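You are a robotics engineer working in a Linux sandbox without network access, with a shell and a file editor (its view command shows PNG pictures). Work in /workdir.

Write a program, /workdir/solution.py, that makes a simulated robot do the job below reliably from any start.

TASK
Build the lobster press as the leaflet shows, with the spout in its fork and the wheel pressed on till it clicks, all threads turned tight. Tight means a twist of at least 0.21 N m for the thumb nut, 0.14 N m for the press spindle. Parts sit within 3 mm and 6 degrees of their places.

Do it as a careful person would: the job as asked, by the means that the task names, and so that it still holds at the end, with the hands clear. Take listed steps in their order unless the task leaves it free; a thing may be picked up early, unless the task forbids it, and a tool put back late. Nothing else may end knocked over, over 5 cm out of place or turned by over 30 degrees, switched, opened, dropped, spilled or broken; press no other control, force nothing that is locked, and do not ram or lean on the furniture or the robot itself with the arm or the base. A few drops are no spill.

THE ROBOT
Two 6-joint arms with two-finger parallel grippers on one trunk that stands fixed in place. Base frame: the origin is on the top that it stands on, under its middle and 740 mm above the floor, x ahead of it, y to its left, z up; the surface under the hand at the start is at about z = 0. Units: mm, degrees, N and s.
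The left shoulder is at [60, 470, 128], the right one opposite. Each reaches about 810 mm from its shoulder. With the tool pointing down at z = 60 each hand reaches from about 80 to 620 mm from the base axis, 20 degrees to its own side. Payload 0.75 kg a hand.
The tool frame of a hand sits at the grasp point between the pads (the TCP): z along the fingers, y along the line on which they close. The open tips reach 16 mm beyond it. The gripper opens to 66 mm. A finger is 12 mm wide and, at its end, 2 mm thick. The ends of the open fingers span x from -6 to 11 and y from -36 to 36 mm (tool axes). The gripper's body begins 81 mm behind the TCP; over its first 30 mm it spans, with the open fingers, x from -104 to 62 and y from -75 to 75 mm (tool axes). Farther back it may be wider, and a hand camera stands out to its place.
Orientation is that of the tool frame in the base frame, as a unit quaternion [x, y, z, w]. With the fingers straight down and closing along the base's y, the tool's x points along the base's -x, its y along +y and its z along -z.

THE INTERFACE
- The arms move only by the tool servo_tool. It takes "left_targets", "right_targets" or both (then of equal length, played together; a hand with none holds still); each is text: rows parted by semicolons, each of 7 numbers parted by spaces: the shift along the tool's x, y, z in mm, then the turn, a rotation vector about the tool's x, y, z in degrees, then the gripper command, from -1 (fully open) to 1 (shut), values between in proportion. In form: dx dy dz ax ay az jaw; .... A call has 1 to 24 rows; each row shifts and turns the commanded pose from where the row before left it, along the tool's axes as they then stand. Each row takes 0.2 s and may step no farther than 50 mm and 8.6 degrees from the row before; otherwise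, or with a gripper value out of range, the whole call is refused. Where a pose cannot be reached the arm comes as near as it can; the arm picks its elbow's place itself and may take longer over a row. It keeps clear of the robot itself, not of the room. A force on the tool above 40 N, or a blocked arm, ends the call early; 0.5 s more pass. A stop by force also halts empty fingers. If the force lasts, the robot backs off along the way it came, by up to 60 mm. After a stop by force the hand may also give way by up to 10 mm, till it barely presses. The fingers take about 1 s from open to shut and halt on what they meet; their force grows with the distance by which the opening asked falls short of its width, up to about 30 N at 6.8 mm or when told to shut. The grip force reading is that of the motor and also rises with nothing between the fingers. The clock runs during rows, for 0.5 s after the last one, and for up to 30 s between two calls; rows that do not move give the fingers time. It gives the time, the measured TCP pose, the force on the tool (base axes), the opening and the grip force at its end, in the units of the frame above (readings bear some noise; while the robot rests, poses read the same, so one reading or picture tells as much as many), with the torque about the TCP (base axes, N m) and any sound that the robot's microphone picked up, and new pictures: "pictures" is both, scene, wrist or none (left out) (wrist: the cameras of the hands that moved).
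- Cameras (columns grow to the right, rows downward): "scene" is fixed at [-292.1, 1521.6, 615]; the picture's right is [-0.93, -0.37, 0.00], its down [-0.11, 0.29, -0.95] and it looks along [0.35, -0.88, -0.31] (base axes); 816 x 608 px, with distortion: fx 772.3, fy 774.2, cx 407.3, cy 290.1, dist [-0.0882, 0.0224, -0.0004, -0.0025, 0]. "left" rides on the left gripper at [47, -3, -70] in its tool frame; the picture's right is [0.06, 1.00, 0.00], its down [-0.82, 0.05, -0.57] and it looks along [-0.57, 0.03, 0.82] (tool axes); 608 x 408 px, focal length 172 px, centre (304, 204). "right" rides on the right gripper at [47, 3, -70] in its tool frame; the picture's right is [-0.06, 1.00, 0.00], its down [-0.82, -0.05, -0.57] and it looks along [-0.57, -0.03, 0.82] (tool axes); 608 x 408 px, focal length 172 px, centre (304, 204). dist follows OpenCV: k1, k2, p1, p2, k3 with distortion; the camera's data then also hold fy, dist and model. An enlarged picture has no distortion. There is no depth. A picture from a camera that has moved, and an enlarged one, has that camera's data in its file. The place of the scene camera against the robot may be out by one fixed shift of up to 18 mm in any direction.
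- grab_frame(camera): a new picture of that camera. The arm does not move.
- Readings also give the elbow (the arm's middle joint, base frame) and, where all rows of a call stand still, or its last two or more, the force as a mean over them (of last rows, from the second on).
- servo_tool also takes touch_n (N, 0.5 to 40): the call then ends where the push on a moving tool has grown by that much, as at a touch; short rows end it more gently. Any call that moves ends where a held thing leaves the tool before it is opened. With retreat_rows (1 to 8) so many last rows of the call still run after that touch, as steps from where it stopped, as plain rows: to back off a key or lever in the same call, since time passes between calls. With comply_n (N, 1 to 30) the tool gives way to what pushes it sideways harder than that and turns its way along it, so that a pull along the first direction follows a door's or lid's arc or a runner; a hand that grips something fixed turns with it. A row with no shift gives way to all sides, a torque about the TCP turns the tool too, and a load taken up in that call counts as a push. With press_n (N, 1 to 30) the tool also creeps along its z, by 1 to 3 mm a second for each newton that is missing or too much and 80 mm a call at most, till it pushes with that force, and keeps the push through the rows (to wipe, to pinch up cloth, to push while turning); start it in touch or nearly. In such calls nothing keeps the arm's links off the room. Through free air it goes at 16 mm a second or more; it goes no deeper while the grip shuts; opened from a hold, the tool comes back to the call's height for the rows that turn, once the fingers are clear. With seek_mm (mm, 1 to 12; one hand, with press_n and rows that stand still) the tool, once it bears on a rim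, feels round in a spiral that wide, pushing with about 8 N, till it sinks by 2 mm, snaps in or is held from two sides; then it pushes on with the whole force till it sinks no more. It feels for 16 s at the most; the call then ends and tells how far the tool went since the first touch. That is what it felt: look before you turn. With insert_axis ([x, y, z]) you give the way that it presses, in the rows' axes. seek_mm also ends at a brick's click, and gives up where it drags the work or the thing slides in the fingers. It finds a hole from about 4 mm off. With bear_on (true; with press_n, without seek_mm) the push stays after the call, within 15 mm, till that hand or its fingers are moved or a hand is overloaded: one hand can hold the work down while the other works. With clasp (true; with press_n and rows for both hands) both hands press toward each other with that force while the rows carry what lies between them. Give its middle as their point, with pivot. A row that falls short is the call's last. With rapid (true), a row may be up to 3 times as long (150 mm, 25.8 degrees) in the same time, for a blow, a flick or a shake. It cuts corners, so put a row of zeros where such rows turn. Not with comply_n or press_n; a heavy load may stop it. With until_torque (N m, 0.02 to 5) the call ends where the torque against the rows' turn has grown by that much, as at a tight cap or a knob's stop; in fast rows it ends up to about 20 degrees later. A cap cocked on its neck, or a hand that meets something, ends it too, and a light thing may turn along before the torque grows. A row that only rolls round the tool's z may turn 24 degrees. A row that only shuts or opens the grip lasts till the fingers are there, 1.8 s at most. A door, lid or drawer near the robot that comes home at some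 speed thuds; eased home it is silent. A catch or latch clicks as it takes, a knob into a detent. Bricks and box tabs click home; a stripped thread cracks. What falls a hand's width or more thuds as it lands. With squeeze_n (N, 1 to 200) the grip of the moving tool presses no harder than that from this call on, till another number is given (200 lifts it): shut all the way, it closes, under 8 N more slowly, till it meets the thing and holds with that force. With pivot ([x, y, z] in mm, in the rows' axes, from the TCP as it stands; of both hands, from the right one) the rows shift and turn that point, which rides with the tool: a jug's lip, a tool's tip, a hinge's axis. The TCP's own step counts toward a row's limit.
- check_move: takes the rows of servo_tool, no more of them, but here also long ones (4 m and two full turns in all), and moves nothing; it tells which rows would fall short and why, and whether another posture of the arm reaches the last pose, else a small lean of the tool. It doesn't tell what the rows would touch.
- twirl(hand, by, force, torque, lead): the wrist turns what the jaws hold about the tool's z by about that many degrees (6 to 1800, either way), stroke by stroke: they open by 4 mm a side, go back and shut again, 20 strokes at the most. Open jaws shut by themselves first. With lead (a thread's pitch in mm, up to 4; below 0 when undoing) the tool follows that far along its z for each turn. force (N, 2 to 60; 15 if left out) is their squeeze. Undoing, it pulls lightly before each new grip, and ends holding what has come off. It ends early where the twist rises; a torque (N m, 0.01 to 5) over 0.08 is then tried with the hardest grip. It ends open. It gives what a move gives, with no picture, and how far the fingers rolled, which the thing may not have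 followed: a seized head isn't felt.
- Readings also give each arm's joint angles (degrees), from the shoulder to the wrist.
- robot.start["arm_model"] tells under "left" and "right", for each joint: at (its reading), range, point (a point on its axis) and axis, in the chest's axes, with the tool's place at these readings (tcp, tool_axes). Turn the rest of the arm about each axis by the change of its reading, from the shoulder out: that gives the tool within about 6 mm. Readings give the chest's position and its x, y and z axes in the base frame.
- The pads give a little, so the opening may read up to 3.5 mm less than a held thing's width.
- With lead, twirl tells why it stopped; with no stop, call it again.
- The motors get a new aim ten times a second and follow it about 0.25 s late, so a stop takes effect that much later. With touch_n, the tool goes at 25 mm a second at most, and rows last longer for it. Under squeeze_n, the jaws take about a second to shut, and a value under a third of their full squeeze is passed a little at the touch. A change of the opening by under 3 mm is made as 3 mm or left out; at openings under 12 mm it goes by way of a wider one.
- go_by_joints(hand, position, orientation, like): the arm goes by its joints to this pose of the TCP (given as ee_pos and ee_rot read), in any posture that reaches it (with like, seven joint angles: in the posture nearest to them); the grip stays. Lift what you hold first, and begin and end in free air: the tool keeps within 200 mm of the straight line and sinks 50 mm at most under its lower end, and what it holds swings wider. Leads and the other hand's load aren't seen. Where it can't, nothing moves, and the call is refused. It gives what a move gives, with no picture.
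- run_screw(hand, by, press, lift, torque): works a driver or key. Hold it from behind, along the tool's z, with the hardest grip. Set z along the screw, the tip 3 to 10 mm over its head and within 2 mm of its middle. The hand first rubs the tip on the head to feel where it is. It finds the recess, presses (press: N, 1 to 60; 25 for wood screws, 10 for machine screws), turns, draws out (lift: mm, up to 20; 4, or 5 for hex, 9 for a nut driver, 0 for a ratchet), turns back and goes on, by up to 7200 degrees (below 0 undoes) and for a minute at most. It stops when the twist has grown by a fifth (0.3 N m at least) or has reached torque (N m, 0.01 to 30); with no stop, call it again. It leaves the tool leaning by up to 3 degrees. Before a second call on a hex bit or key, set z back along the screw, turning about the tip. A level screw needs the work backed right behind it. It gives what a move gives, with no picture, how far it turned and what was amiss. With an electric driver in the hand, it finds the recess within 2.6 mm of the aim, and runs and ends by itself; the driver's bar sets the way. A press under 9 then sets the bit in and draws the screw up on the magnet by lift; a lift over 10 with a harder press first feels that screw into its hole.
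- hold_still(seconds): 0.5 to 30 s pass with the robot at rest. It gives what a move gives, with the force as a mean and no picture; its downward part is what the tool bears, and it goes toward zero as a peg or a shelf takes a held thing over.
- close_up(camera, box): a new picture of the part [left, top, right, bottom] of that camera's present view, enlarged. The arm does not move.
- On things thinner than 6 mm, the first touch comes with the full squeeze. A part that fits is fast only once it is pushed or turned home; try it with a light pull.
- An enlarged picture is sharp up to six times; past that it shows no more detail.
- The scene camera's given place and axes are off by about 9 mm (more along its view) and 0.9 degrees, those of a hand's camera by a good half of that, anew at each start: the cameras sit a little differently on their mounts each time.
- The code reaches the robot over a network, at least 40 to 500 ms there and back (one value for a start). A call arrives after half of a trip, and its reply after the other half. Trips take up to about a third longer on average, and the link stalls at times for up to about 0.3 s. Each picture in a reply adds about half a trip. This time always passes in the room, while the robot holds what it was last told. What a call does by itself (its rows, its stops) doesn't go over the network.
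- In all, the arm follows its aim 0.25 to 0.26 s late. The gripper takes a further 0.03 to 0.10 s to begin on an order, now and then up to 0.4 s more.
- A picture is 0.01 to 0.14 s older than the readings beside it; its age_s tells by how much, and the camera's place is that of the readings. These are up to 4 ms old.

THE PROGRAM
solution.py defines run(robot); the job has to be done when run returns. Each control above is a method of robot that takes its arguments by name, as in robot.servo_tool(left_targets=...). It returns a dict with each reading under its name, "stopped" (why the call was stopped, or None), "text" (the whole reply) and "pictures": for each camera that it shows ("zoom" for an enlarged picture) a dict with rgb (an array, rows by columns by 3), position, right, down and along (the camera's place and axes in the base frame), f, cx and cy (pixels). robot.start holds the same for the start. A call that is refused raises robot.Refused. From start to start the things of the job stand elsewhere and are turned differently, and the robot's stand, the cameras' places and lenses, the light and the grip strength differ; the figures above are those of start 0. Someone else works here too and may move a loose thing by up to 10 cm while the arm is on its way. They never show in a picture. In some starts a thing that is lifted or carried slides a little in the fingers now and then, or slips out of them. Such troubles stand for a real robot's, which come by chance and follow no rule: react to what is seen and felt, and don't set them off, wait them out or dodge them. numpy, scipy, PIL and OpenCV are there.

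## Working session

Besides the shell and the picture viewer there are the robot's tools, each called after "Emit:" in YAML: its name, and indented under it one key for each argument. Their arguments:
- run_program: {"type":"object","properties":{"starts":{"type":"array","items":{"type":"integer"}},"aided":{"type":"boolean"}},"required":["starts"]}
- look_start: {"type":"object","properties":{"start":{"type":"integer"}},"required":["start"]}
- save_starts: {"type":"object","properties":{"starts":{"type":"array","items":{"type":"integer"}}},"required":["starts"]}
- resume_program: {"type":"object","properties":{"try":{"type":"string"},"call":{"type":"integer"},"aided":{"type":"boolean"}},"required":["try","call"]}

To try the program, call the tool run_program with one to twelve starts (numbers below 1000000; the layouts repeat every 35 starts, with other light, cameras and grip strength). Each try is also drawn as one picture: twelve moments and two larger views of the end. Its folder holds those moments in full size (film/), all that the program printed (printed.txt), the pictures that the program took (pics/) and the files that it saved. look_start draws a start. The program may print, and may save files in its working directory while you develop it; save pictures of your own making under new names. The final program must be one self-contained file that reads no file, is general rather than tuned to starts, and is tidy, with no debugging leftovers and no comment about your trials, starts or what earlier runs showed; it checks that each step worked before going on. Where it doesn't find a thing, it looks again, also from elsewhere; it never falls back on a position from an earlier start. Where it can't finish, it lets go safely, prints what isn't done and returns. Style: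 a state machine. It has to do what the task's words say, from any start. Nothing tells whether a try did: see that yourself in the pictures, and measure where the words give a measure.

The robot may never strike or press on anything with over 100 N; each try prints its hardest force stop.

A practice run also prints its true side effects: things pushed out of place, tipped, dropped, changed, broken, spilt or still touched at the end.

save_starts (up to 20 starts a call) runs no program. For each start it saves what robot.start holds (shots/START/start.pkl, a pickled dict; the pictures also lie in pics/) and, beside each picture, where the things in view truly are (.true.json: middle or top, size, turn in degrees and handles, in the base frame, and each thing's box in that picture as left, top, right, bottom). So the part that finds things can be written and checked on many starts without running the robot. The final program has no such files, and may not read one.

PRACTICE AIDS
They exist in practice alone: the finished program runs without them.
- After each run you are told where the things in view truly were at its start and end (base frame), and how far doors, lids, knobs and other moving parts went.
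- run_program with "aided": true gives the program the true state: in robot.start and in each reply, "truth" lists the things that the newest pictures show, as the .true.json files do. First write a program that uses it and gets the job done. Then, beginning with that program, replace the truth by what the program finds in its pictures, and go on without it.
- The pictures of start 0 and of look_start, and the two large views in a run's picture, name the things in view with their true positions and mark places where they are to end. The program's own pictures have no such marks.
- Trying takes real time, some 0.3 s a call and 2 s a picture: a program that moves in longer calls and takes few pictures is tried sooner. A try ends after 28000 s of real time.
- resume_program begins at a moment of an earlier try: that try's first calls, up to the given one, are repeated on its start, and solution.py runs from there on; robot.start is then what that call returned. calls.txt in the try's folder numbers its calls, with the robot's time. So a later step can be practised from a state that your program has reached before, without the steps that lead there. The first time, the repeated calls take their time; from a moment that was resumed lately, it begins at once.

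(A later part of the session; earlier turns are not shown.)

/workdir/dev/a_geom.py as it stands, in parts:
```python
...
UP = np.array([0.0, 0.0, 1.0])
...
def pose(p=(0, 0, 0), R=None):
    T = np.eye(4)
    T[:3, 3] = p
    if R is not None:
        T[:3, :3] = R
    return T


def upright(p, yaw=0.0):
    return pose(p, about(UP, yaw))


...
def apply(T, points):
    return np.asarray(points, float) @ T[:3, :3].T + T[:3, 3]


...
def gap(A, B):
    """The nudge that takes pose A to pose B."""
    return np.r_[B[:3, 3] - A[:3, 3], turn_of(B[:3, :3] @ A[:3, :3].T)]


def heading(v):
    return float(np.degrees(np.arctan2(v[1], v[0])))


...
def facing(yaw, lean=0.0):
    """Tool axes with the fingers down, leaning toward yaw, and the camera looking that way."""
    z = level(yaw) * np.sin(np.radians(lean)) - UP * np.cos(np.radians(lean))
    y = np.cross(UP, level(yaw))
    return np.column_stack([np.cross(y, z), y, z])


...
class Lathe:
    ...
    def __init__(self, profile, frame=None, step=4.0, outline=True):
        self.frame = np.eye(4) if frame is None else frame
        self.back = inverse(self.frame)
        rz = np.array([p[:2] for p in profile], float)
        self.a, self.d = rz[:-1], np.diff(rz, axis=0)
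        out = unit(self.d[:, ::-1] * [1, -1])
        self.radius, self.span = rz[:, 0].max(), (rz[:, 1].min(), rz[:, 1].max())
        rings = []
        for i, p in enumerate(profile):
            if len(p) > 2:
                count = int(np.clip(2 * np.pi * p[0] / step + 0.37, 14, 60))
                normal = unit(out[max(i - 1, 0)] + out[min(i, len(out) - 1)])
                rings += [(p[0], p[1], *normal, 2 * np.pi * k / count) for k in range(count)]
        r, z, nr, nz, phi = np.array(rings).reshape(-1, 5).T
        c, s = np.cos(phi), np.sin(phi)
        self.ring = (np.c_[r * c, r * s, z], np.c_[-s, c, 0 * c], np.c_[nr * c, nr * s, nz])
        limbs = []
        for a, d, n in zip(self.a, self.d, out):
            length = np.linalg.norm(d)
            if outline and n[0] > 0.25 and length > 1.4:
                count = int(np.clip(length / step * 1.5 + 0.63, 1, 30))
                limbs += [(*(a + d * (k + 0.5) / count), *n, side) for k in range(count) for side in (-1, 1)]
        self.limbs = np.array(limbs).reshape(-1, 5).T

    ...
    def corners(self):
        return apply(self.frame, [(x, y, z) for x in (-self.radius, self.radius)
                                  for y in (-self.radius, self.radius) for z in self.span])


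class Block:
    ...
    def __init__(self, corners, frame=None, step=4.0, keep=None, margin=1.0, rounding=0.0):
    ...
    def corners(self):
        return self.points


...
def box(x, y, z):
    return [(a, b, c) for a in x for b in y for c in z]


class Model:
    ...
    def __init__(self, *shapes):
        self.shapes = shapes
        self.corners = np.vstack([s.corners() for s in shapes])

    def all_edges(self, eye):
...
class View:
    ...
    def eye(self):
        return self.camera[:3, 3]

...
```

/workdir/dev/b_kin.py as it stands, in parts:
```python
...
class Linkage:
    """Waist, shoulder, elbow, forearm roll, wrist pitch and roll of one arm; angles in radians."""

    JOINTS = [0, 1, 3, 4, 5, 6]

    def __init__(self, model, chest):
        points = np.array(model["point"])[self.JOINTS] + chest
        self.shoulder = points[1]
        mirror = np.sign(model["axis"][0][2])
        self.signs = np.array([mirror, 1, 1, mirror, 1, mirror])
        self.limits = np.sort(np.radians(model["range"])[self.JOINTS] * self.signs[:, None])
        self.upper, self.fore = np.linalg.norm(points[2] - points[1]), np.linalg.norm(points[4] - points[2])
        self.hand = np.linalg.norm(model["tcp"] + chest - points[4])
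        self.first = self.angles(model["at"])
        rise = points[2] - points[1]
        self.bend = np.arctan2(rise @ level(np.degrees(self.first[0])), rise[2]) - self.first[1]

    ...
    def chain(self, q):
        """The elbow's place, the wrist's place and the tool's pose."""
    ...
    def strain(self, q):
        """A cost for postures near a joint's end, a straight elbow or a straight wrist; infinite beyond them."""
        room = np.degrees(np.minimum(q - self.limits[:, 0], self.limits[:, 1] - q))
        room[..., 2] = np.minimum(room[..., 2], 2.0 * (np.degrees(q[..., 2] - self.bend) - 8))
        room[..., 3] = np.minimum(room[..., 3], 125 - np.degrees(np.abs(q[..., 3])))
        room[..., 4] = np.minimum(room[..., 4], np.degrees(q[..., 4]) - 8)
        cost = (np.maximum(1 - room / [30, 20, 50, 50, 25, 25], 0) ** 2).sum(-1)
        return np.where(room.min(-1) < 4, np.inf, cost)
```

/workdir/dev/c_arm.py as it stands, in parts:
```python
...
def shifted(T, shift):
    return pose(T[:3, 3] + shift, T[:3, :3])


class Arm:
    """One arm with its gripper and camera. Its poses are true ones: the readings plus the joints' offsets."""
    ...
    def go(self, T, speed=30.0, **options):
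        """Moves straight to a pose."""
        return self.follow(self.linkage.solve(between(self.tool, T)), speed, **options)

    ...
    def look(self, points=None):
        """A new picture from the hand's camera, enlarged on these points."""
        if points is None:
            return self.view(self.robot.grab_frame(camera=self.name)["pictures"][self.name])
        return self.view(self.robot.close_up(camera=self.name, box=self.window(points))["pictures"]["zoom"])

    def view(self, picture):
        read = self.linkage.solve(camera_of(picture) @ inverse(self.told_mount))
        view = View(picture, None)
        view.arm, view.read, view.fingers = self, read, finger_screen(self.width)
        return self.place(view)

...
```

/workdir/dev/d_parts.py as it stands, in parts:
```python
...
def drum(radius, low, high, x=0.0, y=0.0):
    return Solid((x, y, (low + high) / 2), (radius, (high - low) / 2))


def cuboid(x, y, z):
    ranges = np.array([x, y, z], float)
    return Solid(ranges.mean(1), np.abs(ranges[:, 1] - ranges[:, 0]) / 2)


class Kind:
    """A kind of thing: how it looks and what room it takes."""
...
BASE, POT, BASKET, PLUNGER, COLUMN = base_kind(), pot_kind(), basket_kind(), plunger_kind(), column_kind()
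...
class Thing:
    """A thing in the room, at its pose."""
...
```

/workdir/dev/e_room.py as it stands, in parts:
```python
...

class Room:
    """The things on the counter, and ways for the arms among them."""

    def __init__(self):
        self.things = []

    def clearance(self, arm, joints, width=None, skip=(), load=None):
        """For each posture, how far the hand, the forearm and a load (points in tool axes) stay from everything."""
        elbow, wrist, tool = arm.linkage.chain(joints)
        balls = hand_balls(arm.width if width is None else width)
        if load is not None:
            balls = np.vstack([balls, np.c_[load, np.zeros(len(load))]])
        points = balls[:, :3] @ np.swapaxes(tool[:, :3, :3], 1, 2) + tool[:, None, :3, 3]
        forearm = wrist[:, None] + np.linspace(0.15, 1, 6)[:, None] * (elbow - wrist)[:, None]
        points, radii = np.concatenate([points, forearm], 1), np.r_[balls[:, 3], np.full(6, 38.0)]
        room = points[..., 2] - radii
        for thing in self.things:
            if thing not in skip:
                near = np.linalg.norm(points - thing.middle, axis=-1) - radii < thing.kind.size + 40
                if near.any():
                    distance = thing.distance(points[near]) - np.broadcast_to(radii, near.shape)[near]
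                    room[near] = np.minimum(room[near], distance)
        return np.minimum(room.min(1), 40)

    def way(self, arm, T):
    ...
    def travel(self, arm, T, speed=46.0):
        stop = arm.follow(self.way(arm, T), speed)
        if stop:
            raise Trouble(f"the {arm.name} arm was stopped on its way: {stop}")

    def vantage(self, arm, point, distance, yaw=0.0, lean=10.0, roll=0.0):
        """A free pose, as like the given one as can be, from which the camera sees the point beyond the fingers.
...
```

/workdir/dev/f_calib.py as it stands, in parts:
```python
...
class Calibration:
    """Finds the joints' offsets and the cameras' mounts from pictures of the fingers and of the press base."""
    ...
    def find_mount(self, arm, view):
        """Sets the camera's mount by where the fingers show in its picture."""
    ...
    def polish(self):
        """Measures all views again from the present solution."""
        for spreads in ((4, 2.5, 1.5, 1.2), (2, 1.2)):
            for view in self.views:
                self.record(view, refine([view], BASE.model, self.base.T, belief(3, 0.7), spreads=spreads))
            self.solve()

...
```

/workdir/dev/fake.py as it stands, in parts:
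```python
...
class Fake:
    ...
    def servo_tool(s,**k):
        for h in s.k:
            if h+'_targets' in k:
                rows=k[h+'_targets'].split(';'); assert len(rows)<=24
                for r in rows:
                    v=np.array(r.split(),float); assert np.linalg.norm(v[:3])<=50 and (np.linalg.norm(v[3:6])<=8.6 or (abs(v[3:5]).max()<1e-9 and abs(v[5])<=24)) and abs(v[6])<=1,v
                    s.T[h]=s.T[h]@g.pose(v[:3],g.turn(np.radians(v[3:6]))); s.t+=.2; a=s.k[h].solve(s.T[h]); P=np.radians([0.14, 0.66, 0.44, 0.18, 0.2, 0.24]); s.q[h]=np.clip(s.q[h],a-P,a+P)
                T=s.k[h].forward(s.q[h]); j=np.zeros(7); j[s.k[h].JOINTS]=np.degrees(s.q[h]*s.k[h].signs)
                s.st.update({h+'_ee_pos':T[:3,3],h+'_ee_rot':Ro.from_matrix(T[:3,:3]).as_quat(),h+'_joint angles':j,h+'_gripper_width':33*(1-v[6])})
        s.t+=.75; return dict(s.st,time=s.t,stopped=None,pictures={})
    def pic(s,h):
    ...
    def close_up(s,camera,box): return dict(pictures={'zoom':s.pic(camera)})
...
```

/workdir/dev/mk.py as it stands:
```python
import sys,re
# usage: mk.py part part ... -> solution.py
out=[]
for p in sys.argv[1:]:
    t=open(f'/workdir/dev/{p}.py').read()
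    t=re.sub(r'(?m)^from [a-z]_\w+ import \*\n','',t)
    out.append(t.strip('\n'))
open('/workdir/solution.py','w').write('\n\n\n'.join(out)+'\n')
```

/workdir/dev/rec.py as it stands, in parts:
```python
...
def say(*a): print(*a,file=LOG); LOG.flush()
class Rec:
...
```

View /workdir/v/a.png

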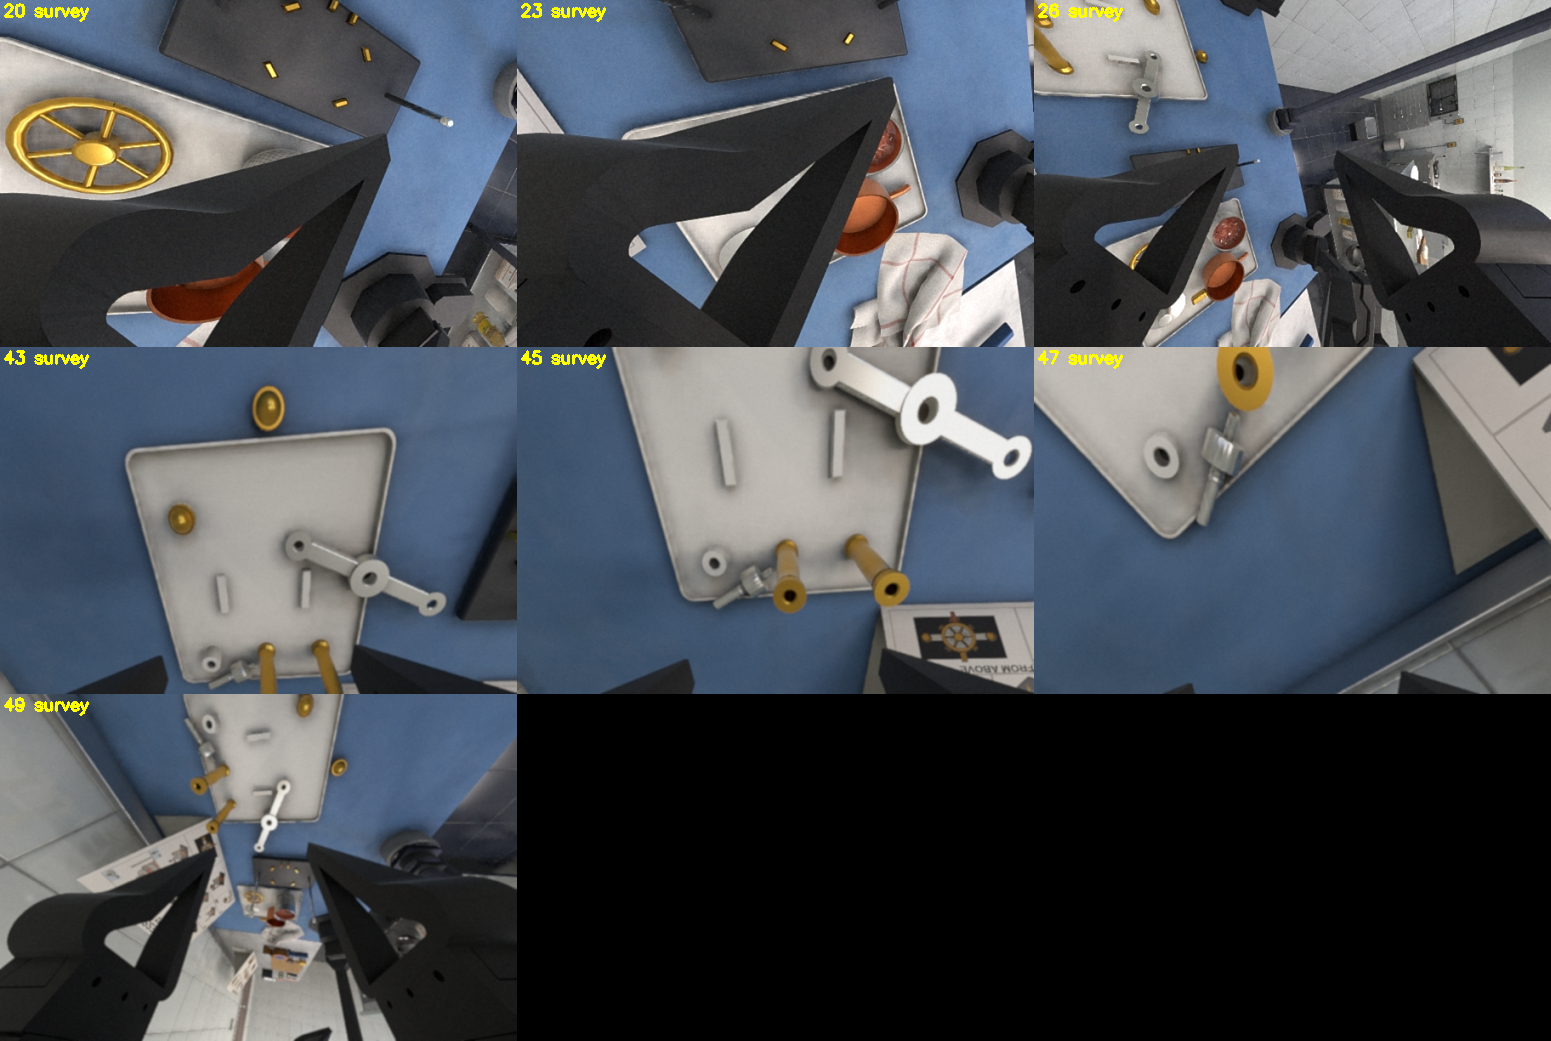

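```bash
cd /workdir/dev; python3 - <<'E'
import re
t=open('b_kin.py').read()
t=t.replace("""        self.upper, self.fore =""","""        self.limits[0] = np.clip(self.limits[0], -self.WAIST, self.WAIST)
        self.upper, self.fore =""",1)
t=t.replace("""    JOINTS = [0, 1, 3, 4, 5, 6]
""","""    JOINTS = [0, 1, 3, 4, 5, 6]
    WAIST = np.radians(77)
""")
t=t.replace("[30, 20, 50, 50, 25, 25]","[12, 20, 50, 50, 25, 25]")
open('b_kin.py','w').write(t)
t=open('e_room.py').read()
t=t.replace('''    def __init__(self):
        self.things = []
''','''    def __init__(self, arms):
        stands = [drum(75, 0, 150, *arm.linkage.shoulder[:2]) for arm in arms] + [drum(50, 0, 400, 10)]
        self.arms, self.things = arms, [Thing(Kind("stand", [], stands), np.eye(4))]
''')
t=t.replace('''        return np.minimum(room.min(1), 40)
''','''        for other in self.arms:
            if other is not arm and np.abs(points[..., 1] - other.tool[1, 3]).min() < 320:
                for *centre, radius in arm_balls(other):
                    room = np.minimum(room, np.linalg.norm(points - centre, axis=-1) - radii - radius)
        return np.minimum(room.min(1), 40)
''')
t=t.replace('''class Room:''','''def arm_balls(arm):
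    """A few large balls, in the room's axes, that together hold an arm's forearm and hand."""
    elbow, wrist, tool = arm.linkage.chain(arm.joints)
    hand = np.array([(0, 0, -25, 55), (0, 0, -90, 85), (-65, 0, -115, 50), (0, 0, -160, 55)])
    return np.vstack([np.c_[apply(tool, hand[:, :3]), hand[:, 3]], np.c_[np.linspace(wrist, elbow, 6), [50] * 6]])


class Room:''')
open('e_room.py','w').write(t)
t=open('a_geom.py').read()
t=t.replace("        self.corners = np.vstack([s.corners() for s in shapes])\n","")
open('a_geom.py','w').write(t)
E
grep -n "corners" *.py | grep -v "^models0\|^c_arm\|^d_parts"; cat > e5.py <<'E'
def run(robot):
    robot=Rec(robot); arms=[Arm(robot,n) for n in ('left','right')]; L,R=arms; room=Room(arms)
    base=Thing(BASE,upright((300,70,0))); cal=Calibration(arms,base)
    guard=Thing(Kind('g',[],[cuboid((130,600),(-400,450),(0,184)),cuboid((590,700),(-400,450),(0,270))]),np.eye(4)); room.things.append(guard)
    for a in arms:
        cal.find_mount(a,a.view(robot.start['pictures'][a.name])); a.go(shifted(a.tool,UP*max(0,270-a.tool[2,3])))
    rest={a:pose((330,s*470,280),facing(0)) for a,s in zip(arms,(1,-1))}
    room.travel(R,rest[R])
    for a in arms:
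        for i,(d,yaw,lean,roll) in enumerate([(400,0,20,0),(330,55,32,-45),(330,-55,32,45),(350,0,50,0),(310,0,12,150),(310,0,20,-100)]):
            p=base.T[:3,3]+UP*40; T=room.vantage(a,p,d,yaw,lean,roll)
            if T is None: say('no vantage',a.name,i); continue
            room.travel(a,T); e=gap(a.tool,T); robot.tag='cal'
            first=not cal.views
            v=a.look(p+np.array(box((-190,190),(-190,190),(0,))) if first else base.skin)
            t=time.time(); ok=cal.add(v,150 if first else 44,range(0,180,6) if first else range(-8,9,4))
            say(a.name,i,'t',robot.t,'err',e[:3],ok,getattr(v,'share',0),np.degrees(a.offsets),base.T[:3,3],heading(base.T[:3,0]),time.time()-t)
        robot.tag='survey'
        y=310 if a is L else -200
        for x,lean in (((290,0),(430,10)) if a is L else ((260,0),(400,5),(540,25))):
            p=np.array([x,y,10.]); o=heading(p-a.linkage.shoulder)
            room.travel(a,room.vantage(a,p,350,-o,lean,0)); a.look(p+np.array(box((-90,90),(-190,190),(0,))))
        robot.tag='side'
        for dy in (-70,70):
            p=np.array([370,y+dy,10.]); o=heading(p-a.linkage.shoulder)
            room.travel(a,room.vantage(a,p,350,-o+(-90 if a is L else 90),8,0)); a.look(p+np.array(box((-190,190),(-90,90),(0,))))
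        robot.tag='leaflet'
        p=np.array([580,150 if a is L else -50,70.]); o=heading(p-a.linkage.shoulder)
        room.travel(a,room.vantage(a,p,400,-o*.5,40,0)); a.look()
        room.travel(a,rest[a])
    robot.tag='scene'; robot.close_up(camera='scene',box=[150,130,550,430])
    cal.polish()
    for a in arms: say(a.name,np.degrees(a.offsets),gap(a.told_mount,a.mount)*[1,1,1,57,57,57])
    for v in cal.views: say(v.arm.name,v.share,gap(base.T,v.camera@v.base)*[1,1,1,57,57,57])
    pickle.dump(dict(base=base.T,**{a.name:(a.offsets,a.mount) for a in arms}),open('cal.pkl','wb'))
    print(base.T[:3,3],heading(base.T[:3,0]))
E
sed -i 's/stopped=None,pictures={})/stopped=None,text="",pictures={})/; s/def close_up(s,camera,box): return dict(pictures={.zoom.:s.pic(camera)})/def close_up(s,camera,box): return dict(pictures={"zoom":s.pic(camera if camera!="scene" else "left")})/' fake.py
cd ..; python3 dev/mk.py a_geom b_kin c_arm d_parts e_room f_calib rec e5; python3 dev/fake.py 0 | tail -30
```

```text
a_geom.py:154:    def corners(self):
a_geom.py:160:    """A convex body given by its corners, grown by `rounding`. `keep` picks the edges that show well."""
a_geom.py:162:    def __init__(self, corners, frame=None, step=4.0, keep=None, margin=1.0, rounding=0.0):
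a_geom.py:163:        self.points = apply(np.eye(4) if frame is None else frame, corners)
a_geom.py:198:    def corners(self):
a_geom.py:230:    def corners(self):
[300.  70.   0.] 0.0
left 0 t 7.200000000000004 err [-0.04 -0.09 -0.01] False 0 [0. 0. 0. 0. 0. 0.] [300.  70.   0.] 0.0 1.06392240524292
left 1 t 9.55 err [-0.01 -0.01  0.01] False 0 [0. 0. 0. 0. 0. 0.] [300.  70.   0.] 0.0 0.8012232780456543
left 2 t 14.499999999999986 err [-0.02 -0.02  0.01] False 0 [0. 0. 0. 0. 0. 0.] [300.  70.   0.] 0.0 0.8027842044830322
left 3 t 18.049999999999976 err [0.04 0.06 0.01] False 0 [0. 0. 0. 0. 0. 0.] [300.  70.   0.] 0.0 0.8042020797729492
left 4 t 22.99999999999996 err [-0.04 -0.05 -0.02] False 0 [0. 0. 0. 0. 0. 0.] [300.  70.   0.] 0.0 0.7816517353057861
left 5 t 31.099999999999937 err [ 0.   -0.    0.01] False 0 [0. 0. 0. 0. 0. 0.] [300.  70.   0.] 0.0 0.7520520687103271
right 0 t 48.350000000000094 err [-0.   -0.01  0.13] False 0 [0. 0. 0. 0. 0. 0.] [300.  70.   0.] 0.0 0.7775523662567139
right 1 t 51.900000000000134 err [0.04 0.02 0.02] False 0 [0. 0. 0. 0. 0. 0.] [300.  70.   0.] 0.0 0.800642728805542
right 2 t 56.85000000000019 err [-0.03 -0.01 -0.01] False 0 [0. 0. 0. 0. 0. 0.] [300.  70.   0.] 0.0 0.8139936923980713
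right 3 t 59.40000000000022 err [-0.01 -0.02 -0.03] False 0 [0. 0. 0. 0. 0. 0.] [300.  70.   0.] 0.0 0.8507134914398193
right 4 t 64.35000000000028 err [0.02 0.05 0.05] False 0 [0. 0. 0. 0. 0. 0.] [300.  70.   0.] 0.0 1.0725860595703125
right 5 t 72.85000000000038 err [-0.01 -0.01 -0.01] False 0 [0. 0. 0. 0. 0. 0.] [300.  70.   0.] 0.0 1.1682381629943848
left [0. 0. 0. 0. 0. 0.] [-1.8   2.35 -0.3   0.02  0.12 -0.57]
right [0. 0. 0. 0. 0. 0.] [ 0.43 -4.17 -0.51  0.75  0.07 -0.06]
```

```bash
cd /workdir/dev; python3 - <<'E'
import re
t=open('a_geom.py').read()
t=re.sub(r"\n    def corners\(self\):\n(        .*\n)+","",t)
t=t.replace("        self.radius, self.span = rz[:, 0].max(), (rz[:, 1].min(), rz[:, 1].max())\n","")
open('a_geom.py','w').write(t)
E
grep -n "corners\|\.radius\|\.span" a_geom.py; cd ..; python3 dev/mk.py a_geom b_kin c_arm d_parts e_room f_calib rec e5; python3 dev/fake.py 0 | tail -1
```

```text
155:    """A convex body given by its corners, grown by `rounding`. `keep` picks the edges that show well."""
157:    def __init__(self, corners, frame=None, step=4.0, keep=None, margin=1.0, rounding=0.0):
158:        self.points = apply(np.eye(4) if frame is None else frame, corners)
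```

Emit:
run_program:
  starts: [0,2,4,7,10,12,14,19,23,26,30,31]

```text
start 0: the program crashed; ended at 71 s after 34 calls; force stops 0; side effects: none; picture: runs/012_start0/film.png
truly, at the start (base frame, mm): press base middle [272.0, 55.0, 92.0], turned 161.0 degrees; juice pot middle [267.0, 390.0, 36.0], turned -80.0 degrees; shell basket middle [279.0, 267.0, 46.0], turned -91.0 degrees; plunger middle [440.0, 385.0, 25.0], turned -91.0 degrees; column middle [453.0, -125.0, 72.0], turned -90.0 degrees; column middle [453.0, -200.0, 72.0], turned -90.0 degrees; yoke middle [368.0, -200.0, 25.0], turned -90.0 degrees; thumb nut middle [293.0, -305.0, 18.0], turned -49.0 degrees; thumb nut middle [277.0, -197.0, 18.0], turned 88.0 degrees; press spindle middle [418.0, -318.0, 19.0], turned -100.0 degrees; hand wheel middle [402.0, 261.0, 19.0], turned -174.0 degrees; peg drainer middle [363.0, -200.0, 17.0], turned -90.0 degrees; pot tray middle [351.0, 327.0, 8.0], turned -91.0 degrees; lobster press leaflet middle [615.0, -12.0, 133.0], turned -89.0 degrees
truly, at the end (base frame, mm): press base middle [272.0, 55.0, 92.0], turned 161.0 degrees; juice pot middle [267.0, 390.0, 36.0], turned -80.0 degrees; shell basket middle [279.0, 267.0, 46.0], turned -91.0 degrees; plunger middle [440.0, 385.0, 25.0], turned -91.0 degrees; column middle [453.0, -125.0, 72.0], turned -90.0 degrees; column middle [453.0, -200.0, 72.0], turned -90.0 degrees; yoke middle [368.0, -200.0, 25.0], turned -90.0 degrees; thumb nut middle [293.0, -305.0, 18.0], turned -49.0 degrees; thumb nut middle [277.0, -197.0, 18.0], turned 88.0 degrees; press spindle middle [418.0, -318.0, 19.0], turned -100.0 degrees; hand wheel middle [402.0, 261.0, 19.0], turned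 -174.0 degrees; peg drainer middle [363.0, -200.0, 17.0], turned -90.0 degrees; pot tray middle [351.0, 327.0, 8.0], turned -91.0 degrees; napkin middle [310.0, 641.0, 16.0], its own corners [[349.0, 653.0, 1.0], [399.0, 598.0, 15.0], [298.0, 469.0, 1.0], [214.0, 746.0, 1.0]], 37% lying open; lobster press leaflet middle [615.0, -12.0, 133.0], turned -89.0 degrees
Traceback (most recent call last):
  File "solution.py", line 1087, in run
    room.travel(a,T); e=gap(a.tool,T); robot.tag='cal'
    ~~~~~~~~~~~^^^^^
  File "solution.py", line 923, in travel
    raise Trouble(f"the {arm.name} arm was stopped on its way: {stop}")
<run_path>.Trouble: the right arm was stopped on its way: stopped in row 9 (right hand): the arm was blocked (upper arm on something outside); the commanded pose is now the measured one

start 2: the program ran to its end; ended at 107 s after 55 calls; force stops 0; side effects: none; picture: runs/012_start2/film.png
truly, at the start (base frame, mm): press base middle [355.0, 94.0, 92.0], turned -166.0 degrees; juice pot middle [322.0, 388.0, 35.0], turned -89.0 degrees; shell basket middle [282.0, 260.0, 46.0], turned 124.0 degrees; plunger middle [447.0, 396.0, 25.0], turned -89.0 degrees; column middle [453.0, -125.0, 72.0], turned -90.0 degrees; column middle [453.0, -200.0, 72.0], turned -90.0 degrees; yoke middle [371.0, -263.0, 25.0], turned 112.0 degrees; thumb nut middle [337.0, -128.0, 18.0], turned -5.0 degrees; thumb nut middle [246.0, -305.0, 18.0], turned 93.0 degrees; press spindle middle [453.0, -275.0, 44.0], turned -90.0 degrees; hand wheel middle [460.0, 260.0, 20.0], turned -89.0 degrees; peg drainer middle [363.0, -200.0, 17.0], turned -90.0 degrees; pot tray middle [361.0, 334.0, 8.0], turned -89.0 degrees; lobster press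 leaflet middle [613.0, -17.0, 133.0], turned -90.0 degrees
truly, at the end (base frame, mm): press base middle [355.0, 94.0, 92.0], turned -166.0 degrees; juice pot middle [322.0, 388.0, 35.0], turned -89.0 degrees; shell basket middle [282.0, 260.0, 46.0], turned 124.0 degrees; plunger middle [447.0, 396.0, 25.0], turned -89.0 degrees; column middle [453.0, -125.0, 72.0], turned -90.0 degrees; column middle [453.0, -200.0, 72.0], turned -90.0 degrees; yoke middle [371.0, -263.0, 25.0], turned 112.0 degrees; thumb nut middle [337.0, -128.0, 18.0], turned -5.0 degrees; thumb nut middle [246.0, -305.0, 18.0], turned 93.0 degrees; press spindle middle [453.0, -275.0, 44.0], turned -90.0 degrees; hand wheel middle [460.0, 260.0, 20.0], turned -89.0 degrees; pot tray middle [361.0, 334.0, 8.0], turned -89.0 degrees; napkin middle [310.0, 641.0, 16.0], its own corners [[349.0, 653.0, 1.0], [399.0, 598.0, 15.0], [298.0, 469.0, 1.0], [214.0, 746.0, 1.0]], 37% lying open; peg drainer middle [363.0, -200.0, 17.0], turned -90.0 degrees
[354.19  94.26   0.  ] -165.96800879766437

start 4: the program crashed; ended at 81 s after 34 calls; force stops 0; side effects: none; picture: runs/012_start4/film.png
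truly, at the start (base frame, mm): press base middle [249.0, 70.0, 92.0], turned -110.0 degrees; juice pot middle [325.0, 395.0, 35.0], turned -90.0 degrees; shell basket middle [293.0, 278.0, 46.0], turned -90.0 degrees; plunger middle [451.0, 400.0, 25.0], turned -90.0 degrees; column middle [448.0, -132.0, 72.0], turned -92.0 degrees; column middle [446.0, -207.0, 72.0], turned -92.0 degrees; yoke middle [361.0, -204.0, 25.0], turned -92.0 degrees; thumb nut middle [543.0, -179.0, 14.0], turned 68.0 degrees; thumb nut middle [239.0, -231.0, 18.0], turned -71.0 degrees; press spindle middle [314.0, -108.0, 19.0], turned -90.0 degrees; hand wheel middle [431.0, 282.0, 19.0], turned -90.0 degrees; peg drainer middle [356.0, -204.0, 17.0], turned -92.0 degrees; pot tray middle [363.0, 340.0, 8.0], turned -90.0 degrees; lobster press leaflet middle [627.0, 91.0, 133.0], turned -90.0 degrees
truly, at the end (base frame, mm): press base middle [249.0, 70.0, 92.0], turned -110.0 degrees; juice pot middle [325.0, 395.0, 35.0], turned -90.0 degrees; shell basket middle [293.0, 278.0, 46.0], turned -90.0 degrees; plunger middle [451.0, 400.0, 25.0], turned -90.0 degrees; column middle [448.0, -132.0, 72.0], turned -92.0 degrees; column middle [446.0, -207.0, 72.0], turned -92.0 degrees; yoke middle [361.0, -204.0, 25.0], turned -92.0 degrees; thumb nut middle [543.0, -179.0, 14.0], turned 68.0 degrees; thumb nut middle [239.0, -231.0, 18.0], turned -71.0 degrees; press spindle middle [314.0, -108.0, 19.0], turned -90.0 degrees; hand wheel middle [431.0, 282.0, 19.0], turned -90.0 degrees; pot tray middle [363.0, 340.0, 8.0], turned -90.0 degrees; napkin middle [310.0, 641.0, 16.0], its own corners [[349.0, 653.0, 1.0], [399.0, 598.0, 15.0], [298.0, 469.0, 1.0], [213.0, 746.0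, 1.0]], 37% lying open; peg drainer middle [356.0, -204.0, 17.0], turned -92.0 degrees
Traceback (most recent call last):
  File "solution.py", line 1087, in run
    room.travel(a,T); e=gap(a.tool,T); robot.tag='cal'
    ~~~~~~~~~~~^^^^^
  File "solution.py", line 923, in travel
    raise Trouble(f"the {arm.name} arm was stopped on its way: {stop}")
<run_path>.Trouble: the right arm was stopped on its way: stopped in row 8 (right hand): the arm was blocked (upper arm on something outside); the commanded pose is now the measured one

start 7: the program crashed; ended at 64 s after 34 calls; force stops 0; side effects: none; picture: runs/012_start7/film.png
truly, at the start (base frame, mm): press base middle [273.0, 43.0, 92.0], turned -179.0 degrees; juice pot middle [294.0, 329.0, 35.0], turned -80.0 degrees; shell basket middle [283.0, 208.0, 46.0], turned -80.0 degrees; plunger middle [417.0, 356.0, 25.0], turned -80.0 degrees; column middle [453.0, -125.0, 72.0], turned -90.0 degrees; column middle [453.0, -200.0, 72.0], turned -90.0 degrees; yoke middle [373.0, -328.0, 24.0], turned 108.0 degrees; thumb nut middle [308.0, -158.0, 18.0], turned -171.0 degrees; thumb nut middle [246.0, -167.0, 18.0], turned -167.0 degrees; press spindle middle [281.0, -302.0, 19.0], turned 17.0 degrees; hand wheel middle [418.0, 236.0, 19.0], turned -80.0 degrees; peg drainer middle [363.0, -200.0, 17.0], turned -90.0 degrees; pot tray middle [341.0, 282.0, 8.0], turned -80.0 degrees; lobster press leaflet middle [631.0, 12.0, 133.0], turned -91.0 degrees
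truly, at the end (base frame, mm): press base middle [273.0, 43.0, 92.0], turned -179.0 degrees; juice pot middle [294.0, 329.0, 35.0], turned -80.0 degrees; shell basket middle [283.0, 208.0, 46.0], turned -80.0 degrees; plunger middle [417.0, 356.0, 25.0], turned -80.0 degrees; column middle [453.0, -125.0, 72.0], turned -90.0 degrees; column middle [453.0, -200.0, 72.0], turned -90.0 degrees; yoke middle [373.0, -328.0, 24.0], turned 108.0 degrees; thumb nut middle [308.0, -158.0, 18.0], turned -171.0 degrees; thumb nut middle [246.0, -167.0, 18.0], turned -167.0 degrees; press spindle middle [281.0, -302.0, 19.0], turned 17.0 degrees; hand wheel middle [418.0, 236.0, 19.0], turned -80.0 degrees; peg drainer middle [363.0, -200.0, 17.0], turned -90.0 degrees; napkin middle [310.0, 641.0, 16.0], its own corners [[349.0, 653.0, 1.0], [399.0, 598.0, 15.0], [298.0, 469.0, 1.0], [214.0, 746.0, 1.0]], 37% lying open; pot tray middle [341.0, 282.0, 8.0], turned -80.0 degrees
Traceback (most recent call last):
  File "solution.py", line 1087, in run
    room.travel(a,T); e=gap(a.tool,T); robot.tag='cal'
    ~~~~~~~~~~~^^^^^
  File "solution.py", line 923, in travel
    raise Trouble(f"the {arm.name} arm was stopped on its way: {stop}")
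<run_path>.Trouble: the right arm was stopped on its way: stopped in row 9 (right hand): the arm was blocked (upper arm on something outside); the commanded pose is now the measured one

start 10: the program ran to its end; ended at 104 s after 55 calls; force stops 0; side effects: none; picture: runs/012_start10/film.png
truly, at the start (base frame, mm): press base middle [266.0, 97.0, 92.0], turned -12.0 degrees; juice pot middle [316.0, 392.0, 35.0], turned -86.0 degrees; shell basket middle [291.0, 273.0, 46.0], turned -86.0 degrees; plunger middle [441.0, 404.0, 25.0], turned -86.0 degrees; column middle [453.0, -125.0, 72.0], turned -90.0 degrees; column middle [453.0, -200.0, 72.0], turned -90.0 degrees; yoke middle [321.0, -194.0, 20.0], turned 3.0 degrees; thumb nut middle [318.0, -101.0, 18.0], turned -104.0 degrees; thumb nut middle [311.0, -284.0, 18.0], turned -59.0 degrees; press spindle middle [645.0, -249.0, 15.0], turned 0.0 degrees; hand wheel middle [460.0, 203.0, 16.0], turned 7.0 degrees; peg drainer middle [363.0, -200.0, 17.0], turned -90.0 degrees; pot tray middle [357.0, 339.0, 8.0], turned -86.0 degrees; lobster press leaflet middle [632.0, 105.0, 133.0], turned -89.0 degrees
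truly, at the end (base frame, mm): press base middle [266.0, 97.0, 92.0], turned -12.0 degrees; juice pot middle [316.0, 392.0, 35.0], turned -86.0 degrees; shell basket middle [291.0, 273.0, 46.0], turned -86.0 degrees; plunger middle [441.0, 404.0, 25.0], turned -86.0 degrees; column middle [453.0, -125.0, 72.0], turned -90.0 degrees; column middle [453.0, -200.0, 72.0], turned -90.0 degrees; yoke middle [321.0, -194.0, 20.0], turned 3.0 degrees; thumb nut middle [318.0, -101.0, 18.0], turned -104.0 degrees; thumb nut middle [311.0, -284.0, 18.0], turned -59.0 degrees; press spindle middle [645.0, -249.0, 15.0], turned 0.0 degrees; hand wheel middle [460.0, 203.0, 16.0], turned 7.0 degrees; napkin middle [310.0, 641.0, 16.0], its own corners [[349.0, 653.0, 1.0], [399.0, 598.0, 15.0], [298.0, 469.0, 1.0], [214.0, 746.0, 1.0]], 37% lying open; pot tray middle [357.0, 339.0, 8.0], turned -86.0 degrees; peg drainer middle [363.0, -200.0, 17.0], turned -90.0 degrees
[266.13  93.89   0.  ] -11.449913920136877

start 12: the program ran to its end; ended at 98 s after 55 calls; force stops 0; side effects: none; picture: runs/012_start12/film.png
truly, at the start (base frame, mm): press base middle [264.0, 85.0, 92.0], turned -157.0 degrees; juice pot middle [312.0, 389.0, 35.0], turned -88.0 degrees; shell basket middle [284.0, 270.0, 46.0], turned -88.0 degrees; plunger middle [438.0, 398.0, 25.0], turned -88.0 degrees; column middle [451.0, -103.0, 72.0], turned -91.0 degrees; column middle [450.0, -178.0, 72.0], turned -91.0 degrees; yoke middle [394.0, -317.0, 22.0], turned 143.0 degrees; thumb nut middle [300.0, -74.0, 18.0], turned 14.0 degrees; thumb nut middle [250.0, -265.0, 18.0], turned 99.0 degrees; press spindle middle [491.0, -42.0, 15.0], turned -27.0 degrees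; hand wheel middle [422.0, 279.0, 19.0], turned -88.0 degrees; peg drainer middle [360.0, -177.0, 17.0], turned -91.0 degrees; pot tray middle [352.0, 335.0, 8.0], turned -88.0 degrees; lobster press leaflet middle [623.0, 70.0, 133.0], turned -90.0 degrees; smoker tray middle [243.0, -275.0, -183.0], turned -90.0 degrees; smoker lid middle [158.0, -275.0, -166.0], turned -90.0 degrees
truly, at the end (base frame, mm): press base middle [264.0, 85.0, 92.0], turned -157.0 degrees; juice pot middle [312.0, 389.0, 35.0], turned -88.0 degrees; shell basket middle [284.0, 270.0, 46.0], turned -88.0 degrees; plunger middle [438.0, 398.0, 25.0], turned -88.0 degrees; column middle [451.0, -103.0, 72.0], turned -91.0 degrees; column middle [450.0, -178.0, 72.0], turned -91.0 degrees; yoke middle [394.0, -317.0, 22.0], turned 143.0 degrees; thumb nut middle [300.0, -74.0, 18.0], turned 14.0 degrees; thumb nut middle [250.0, -265.0, 18.0], turned 99.0 degrees; press spindle middle [491.0, -42.0, 15.0], turned -27.0 degrees; hand wheel middle [422.0, 279.0, 19.0], turned -88.0 degrees; pot tray middle [352.0, 335.0, 8.0], turned -88.0 degrees; napkin middle [310.0, 641.0, 16.0], its own corners [[349.0, 653.0, 1.0], [399.0, 598.0, 15.0], [298.0, 469.0, 1.0], [214.0, 746.0, 1.0]], 37% lying open; peg drainer middle [360.0, -177.0, 17.0], turned -91.0 degrees
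[266.02  84.79   0.  ] -156.8972730095422

start 14: the program ran to its end; ended at 101 s after 55 calls; force stops 0; side effects: none; picture: runs/012_start14/film.png
truly, at the start (base frame, mm): press base middle [288.0, 79.0, 92.0], turned -88.0 degrees; juice pot middle [325.0, 395.0, 35.0], turned -90.0 degrees; shell basket middle [293.0, 278.0, 46.0], turned -90.0 degrees; plunger middle [451.0, 400.0, 25.0], turned -90.0 degrees; column middle [453.0, -125.0, 72.0], turned -90.0 degrees; column middle [453.0, -200.0, 72.0], turned -90.0 degrees; yoke middle [402.0, -221.0, 15.0], turned 89.0 degrees; thumb nut middle [245.0, -125.0, 18.0], turned -9.0 degrees; thumb nut middle [264.0, -203.0, 18.0], turned -91.0 degrees; press spindle middle [501.0, -341.0, 15.0], turned -43.0 degrees; hand wheel middle [440.0, 243.0, 20.0], turned 117.0 degrees; peg drainer middle [363.0, -200.0, 17.0], turned -90.0 degrees; pot tray middle [363.0, 340.0, 8.0], turned -90.0 degrees; lobster press leaflet middle [624.0, 67.0, 133.0], turned -91.0 degrees
truly, at the end (base frame, mm): press base middle [288.0, 79.0, 92.0], turned -88.0 degrees; juice pot middle [325.0, 395.0, 35.0], turned -90.0 degrees; shell basket middle [293.0, 278.0, 46.0], turned -90.0 degrees; plunger middle [451.0, 400.0, 25.0], turned -90.0 degrees; column middle [453.0, -125.0, 72.0], turned -90.0 degrees; column middle [453.0, -200.0, 72.0], turned -90.0 degrees; yoke middle [402.0, -221.0, 15.0], turned 89.0 degrees; thumb nut middle [245.0, -125.0, 18.0], turned -9.0 degrees; thumb nut middle [264.0, -203.0, 18.0], turned -91.0 degrees; press spindle middle [501.0, -341.0, 15.0], turned -43.0 degrees; hand wheel middle [440.0, 243.0, 20.0], turned 117.0 degrees; pot tray middle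 [363.0, 340.0, 8.0], turned -90.0 degrees; napkin middle [310.0, 641.0, 16.0], its own corners [[349.0, 653.0, 1.0], [399.0, 598.0, 15.0], [298.0, 469.0, 1.0], [214.0, 746.0, 1.0]], 37% lying open; peg drainer middle [363.0, -200.0, 17.0], turned -90.0 degrees
[289.93  78.9    0.  ] -87.50552132219583

start 19: the program ran to its end; ended at 105 s after 55 calls; force stops 0; side effects: none; picture: runs/012_start19/film.png
truly, at the start (base frame, mm): press base middle [370.0, 83.0, 92.0], turned 169.0 degrees; juice pot middle [295.0, 391.0, 35.0], turned -90.0 degrees; shell basket middle [263.0, 274.0, 46.0], turned -90.0 degrees; plunger middle [421.0, 396.0, 25.0], turned -90.0 degrees; column middle [453.0, -125.0, 72.0], turned -90.0 degrees; column middle [453.0, -200.0, 72.0], turned -90.0 degrees; yoke middle [368.0, -200.0, 25.0], turned -90.0 degrees; thumb nut middle [282.0, -190.0, 18.0], turned 0.0 degrees; thumb nut middle [299.0, -339.0, 14.0], turned 74.0 degrees; press spindle middle [396.0, -65.0, 17.0], turned 74.0 degrees; hand wheel middle [401.0, 278.0, 19.0], turned -90.0 degrees; peg drainer middle [363.0, -200.0, 17.0], turned -90.0 degrees; pot tray middle [333.0, 336.0, 8.0], turned -90.0 degrees; lobster press leaflet middle [621.0, 85.0, 133.0], turned -91.0 degrees
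truly, at the end (base frame, mm): press base middle [370.0, 83.0, 92.0], turned 169.0 degrees; juice pot middle [295.0, 391.0, 35.0], turned -90.0 degrees; shell basket middle [263.0, 274.0, 46.0], turned -90.0 degrees; plunger middle [421.0, 396.0, 25.0], turned -90.0 degrees; column middle [453.0, -125.0, 72.0], turned -90.0 degrees; column middle [453.0, -200.0, 72.0], turned -90.0 degrees; yoke middle [368.0, -200.0, 25.0], turned -90.0 degrees; thumb nut middle [282.0, -190.0, 18.0], turned 0.0 degrees; thumb nut middle [299.0, -339.0, 14.0], turned 74.0 degrees; press spindle middle [396.0, -65.0, 17.0], turned 74.0 degrees; hand wheel middle [401.0, 278.0, 19.0], turned -90.0 degrees; pot tray middle [333.0, 336.0, 8.0], turned -90.0 degrees; napkin middle [310.0, 641.0, 16.0], its own corners [[349.0, 653.0, 1.0], [399.0, 598.0, 15.0], [298.0, 469.0, 1.0], [214.0, 746.0, 1.0]], 37% lying open; peg drainer middle [363.0, -200.0, 17.0], turned -90.0 degrees
[374.77  79.5    0.  ] 169.17478407385022

start 23: the program ran to its end; ended at 114 s after 55 calls; force stops 0; side effects: none; picture: runs/012_start23/film.png
truly, at the start (base frame, mm): press base middle [272.0, 77.0, 92.0], turned 36.0 degrees; juice pot middle [298.0, 399.0, 35.0], turned -91.0 degrees; shell basket middle [278.0, 279.0, 46.0], turned -105.0 degrees; plunger middle [424.0, 402.0, 25.0], turned -91.0 degrees; column middle [453.0, -125.0, 72.0], turned -90.0 degrees; column middle [453.0, -200.0, 72.0], turned -90.0 degrees; yoke middle [295.0, -109.0, 20.0], turned -2.0 degrees; thumb nut middle [430.0, -59.0, 14.0], turned -12.0 degrees; thumb nut middle [487.0, -340.0, 14.0], turned 176.0 degrees; press spindle middle [287.0, -294.0, 19.0], turned 36.0 degrees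; hand wheel middle [403.0, 285.0, 19.0], turned -91.0 degrees; peg drainer middle [363.0, -200.0, 17.0], turned -90.0 degrees; pot tray middle [335.0, 344.0, 8.0], turned -91.0 degrees; lobster press leaflet middle [623.0, 70.0, 133.0], turned -90.0 degrees
truly, at the end (base frame, mm): press base middle [272.0, 77.0, 92.0], turned 36.0 degrees; juice pot middle [298.0, 399.0, 35.0], turned -91.0 degrees; shell basket middle [278.0, 279.0, 46.0], turned -105.0 degrees; plunger middle [424.0, 402.0, 25.0], turned -91.0 degrees; column middle [453.0, -125.0, 72.0], turned -90.0 degrees; column middle [453.0, -200.0, 72.0], turned -90.0 degrees; yoke middle [295.0, -109.0, 20.0], turned -2.0 degrees; thumb nut middle [430.0, -59.0, 14.0], turned -12.0 degrees; thumb nut middle [487.0, -340.0, 14.0], turned 176.0 degrees; press spindle middle [287.0, -294.0, 19.0], turned 36.0 degrees; hand wheel middle [403.0, 285.0, 19.0], turned -91.0 degrees; pot tray middle [335.0, 344.0, 8.0], turned -91.0 degrees; napkin middle [310.0, 641.0, 16.0], its own corners [[349.0, 653.0, 1.0], [399.0, 598.0, 15.0], [298.0, 469.0, 0.0], [214.0, 746.0, 1.0]], 37% lying open; peg drainer middle [363.0, -200.0, 17.0], turned -90.0 degrees
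[270.04  77.04   0.  ] 37.47183372766762

start 26: the program ran to its end; ended at 100 s after 55 calls; force stops 0; side effects: none; picture: runs/012_start26/film.png
truly, at the start (base frame, mm): press base middle [342.0, 60.0, 92.0], turned 168.0 degrees; juice pot middle [301.0, 371.0, 35.0], turned -87.0 degrees; shell basket middle [276.0, 253.0, 46.0], turned -87.0 degrees; plunger middle [427.0, 383.0, 25.0], turned -87.0 degrees; column middle [456.0, -103.0, 72.0], turned -88.0 degrees; column middle [459.0, -178.0, 72.0], turned -88.0 degrees; yoke middle [385.0, -319.0, 22.0], turned 53.0 degrees; thumb nut middle [352.0, -75.0, 18.0], turned 13.0 degrees; thumb nut middle [260.0, -287.0, 18.0], turned -2.0 degrees; press spindle middle [209.0, -157.0, 16.0], turned 179.0 degrees; hand wheel middle [413.0, 265.0, 19.0], turned -87.0 degrees; peg drainer middle [369.0, -181.0, 17.0], turned -88.0 degrees; pot tray middle [342.0, 319.0, 8.0], turned -87.0 degrees; lobster press leaflet middle [624.0, 93.0, 133.0], turned -89.0 degrees
truly, at the end (base frame, mm): press base middle [342.0, 60.0, 92.0], turned 168.0 degrees; juice pot middle [301.0, 371.0, 35.0], turned -87.0 degrees; shell basket middle [276.0, 253.0, 46.0], turned -87.0 degrees; plunger middle [427.0, 383.0, 25.0], turned -87.0 degrees; column middle [456.0, -103.0, 72.0], turned -88.0 degrees; column middle [459.0, -178.0, 72.0], turned -88.0 degrees; yoke middle [385.0, -319.0, 22.0], turned 53.0 degrees; thumb nut middle [352.0, -75.0, 18.0], turned 13.0 degrees; thumb nut middle [260.0, -287.0, 18.0], turned -2.0 degrees; press spindle middle [209.0, -157.0, 16.0], turned 179.0 degrees; hand wheel middle [413.0, 265.0, 19.0], turned -87.0 degrees; pot tray middle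 [342.0, 319.0, 8.0], turned -87.0 degrees; napkin middle [310.0, 641.0, 16.0], its own corners [[349.0, 653.0, 1.0], [399.0, 598.0, 15.0], [298.0, 469.0, 1.0], [214.0, 746.0, 1.0]], 37% lying open; peg drainer middle [369.0, -181.0, 17.0], turned -88.0 degrees
[341.13  62.23   0.  ] 168.24779116688393

start 30: the program crashed; ended at 64 s after 34 calls; force stops 0; side effects: none; picture: runs/012_start30/film.png
truly, at the start (base frame, mm): press base middle [270.0, 48.0, 92.0], turned -161.0 degrees; juice pot middle [325.0, 395.0, 35.0], turned -90.0 degrees; shell basket middle [317.0, 278.0, 46.0], turned 105.0 degrees; plunger middle [451.0, 400.0, 25.0], turned -90.0 degrees; column middle [309.0, -115.0, 72.0], turned -1.0 degrees; column middle [384.0, -116.0, 72.0], turned -1.0 degrees; yoke middle [391.0, -330.0, 23.0], turned -105.0 degrees; thumb nut middle [285.0, -293.0, 18.0], turned 159.0 degrees; thumb nut middle [216.0, -213.0, 14.0], turned 41.0 degrees; press spindle middle [488.0, -83.0, 19.0], turned 84.0 degrees; hand wheel middle [448.0, 250.0, 20.0], turned -90.0 degrees; peg drainer middle [382.0, -206.0, 17.0], turned -1.0 degrees; lobster press leaflet middle [623.0, 70.0, 133.0], turned -90.0 degrees; pot tray middle [363.0, 340.0, 8.0], turned -90.0 degrees
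truly, at the end (base frame, mm): press base middle [270.0, 48.0, 92.0], turned -161.0 degrees; juice pot middle [325.0, 395.0, 35.0], turned -90.0 degrees; shell basket middle [317.0, 278.0, 46.0], turned 105.0 degrees; plunger middle [451.0, 400.0, 25.0], turned -90.0 degrees; column middle [309.0, -115.0, 72.0], turned -1.0 degrees; column middle [384.0, -116.0, 72.0], turned -1.0 degrees; yoke middle [391.0, -330.0, 23.0], turned -105.0 degrees; thumb nut middle [285.0, -293.0, 18.0], turned 159.0 degrees; thumb nut middle [216.0, -213.0, 14.0], turned 41.0 degrees; press spindle middle [488.0, -83.0, 19.0], turned 84.0 degrees; hand wheel middle [448.0, 250.0, 20.0], turned -90.0 degrees; pot tray middle [363.0, 340.0, 8.0], turned -90.0 degrees; napkin middle [310.0, 641.0, 16.0], its own corners [[349.0, 653.0, 1.0], [399.0, 598.0, 15.0], [298.0, 469.0, 1.0], [214.0, 746.0, 1.0]], 37% lying open; peg drainer middle [382.0, -206.0, 17.0], turned -1.0 degrees
Traceback (most recent call last):
  File "solution.py", line 1087, in run
    room.travel(a,T); e=gap(a.tool,T); robot.tag='cal'
    ~~~~~~~~~~~^^^^^
  File "solution.py", line 923, in travel
    raise Trouble(f"the {arm.name} arm was stopped on its way: {stop}")
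<run_path>.Trouble: the right arm was stopped on its way: stopped in row 8 (right hand): the arm was blocked (upper arm on something outside); the commanded pose is now the measured one

start 31: the program crashed; ended at 73 s after 34 calls; force stops 0; side effects: none; picture: runs/012_start31/film.png
truly, at the start (base frame, mm): press base middle [320.0, 32.0, 92.0], turned 2.0 degrees; juice pot middle [325.0, 395.0, 35.0], turned -90.0 degrees; shell basket middle [293.0, 278.0, 46.0], turned -90.0 degrees; plunger middle [451.0, 400.0, 25.0], turned -90.0 degrees; column middle [447.0, -120.0, 72.0], turned -87.0 degrees; column middle [451.0, -195.0, 72.0], turned -87.0 degrees; yoke middle [331.0, -194.0, 21.0], turned -91.0 degrees; thumb nut middle [244.0, -172.0, 18.0], turned 132.0 degrees; thumb nut middle [250.0, -252.0, 18.0], turned -45.0 degrees; press spindle middle [387.0, -337.0, 16.0], turned -67.0 degrees; hand wheel middle [445.0, 201.0, 17.0], turned 123.0 degrees; peg drainer middle [361.0, -200.0, 17.0], turned -87.0 degrees; lobster press leaflet middle [623.0, 70.0, 133.0], turned -90.0 degrees; pot tray middle [363.0, 340.0, 8.0], turned -90.0 degrees
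truly, at the end (base frame, mm): press base middle [320.0, 32.0, 92.0], turned 2.0 degrees; juice pot middle [325.0, 395.0, 35.0], turned -90.0 degrees; shell basket middle [293.0, 278.0, 46.0], turned -90.0 degrees; plunger middle [451.0, 400.0, 25.0], turned -90.0 degrees; column middle [447.0, -120.0, 72.0], turned -87.0 degrees; column middle [451.0, -195.0, 72.0], turned -87.0 degrees; yoke middle [331.0, -194.0, 21.0], turned -91.0 degrees; thumb nut middle [244.0, -172.0, 18.0], turned 132.0 degrees; thumb nut middle [250.0, -252.0, 18.0], turned -45.0 degrees; press spindle middle [387.0, -337.0, 16.0], turned -67.0 degrees; hand wheel middle [445.0, 201.0, 17.0], turned 123.0 degrees; peg drainer middle [361.0, -200.0, 17.0], turned -87.0 degrees; pot tray middle [363.0, 340.0, 8.0], turned -90.0 degrees; napkin middle [310.0, 641.0, 16.0], its own corners [[349.0, 653.0, 1.0], [399.0, 598.0, 15.0], [298.0, 469.0, 1.0], [214.0, 746.0, 1.0]], 37% lying open
Traceback (most recent call last):
  File "solution.py", line 1087, in run
    room.travel(a,T); e=gap(a.tool,T); robot.tag='cal'
    ~~~~~~~~~~~^^^^^
  File "solution.py", line 923, in travel
    raise Trouble(f"the {arm.name} arm was stopped on its way: {stop}")
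<run_path>.Trouble: the right arm was stopped on its way: stopped in row 8 (right hand): the arm was blocked (upper arm on something outside); the commanded pose is now the measured one
```

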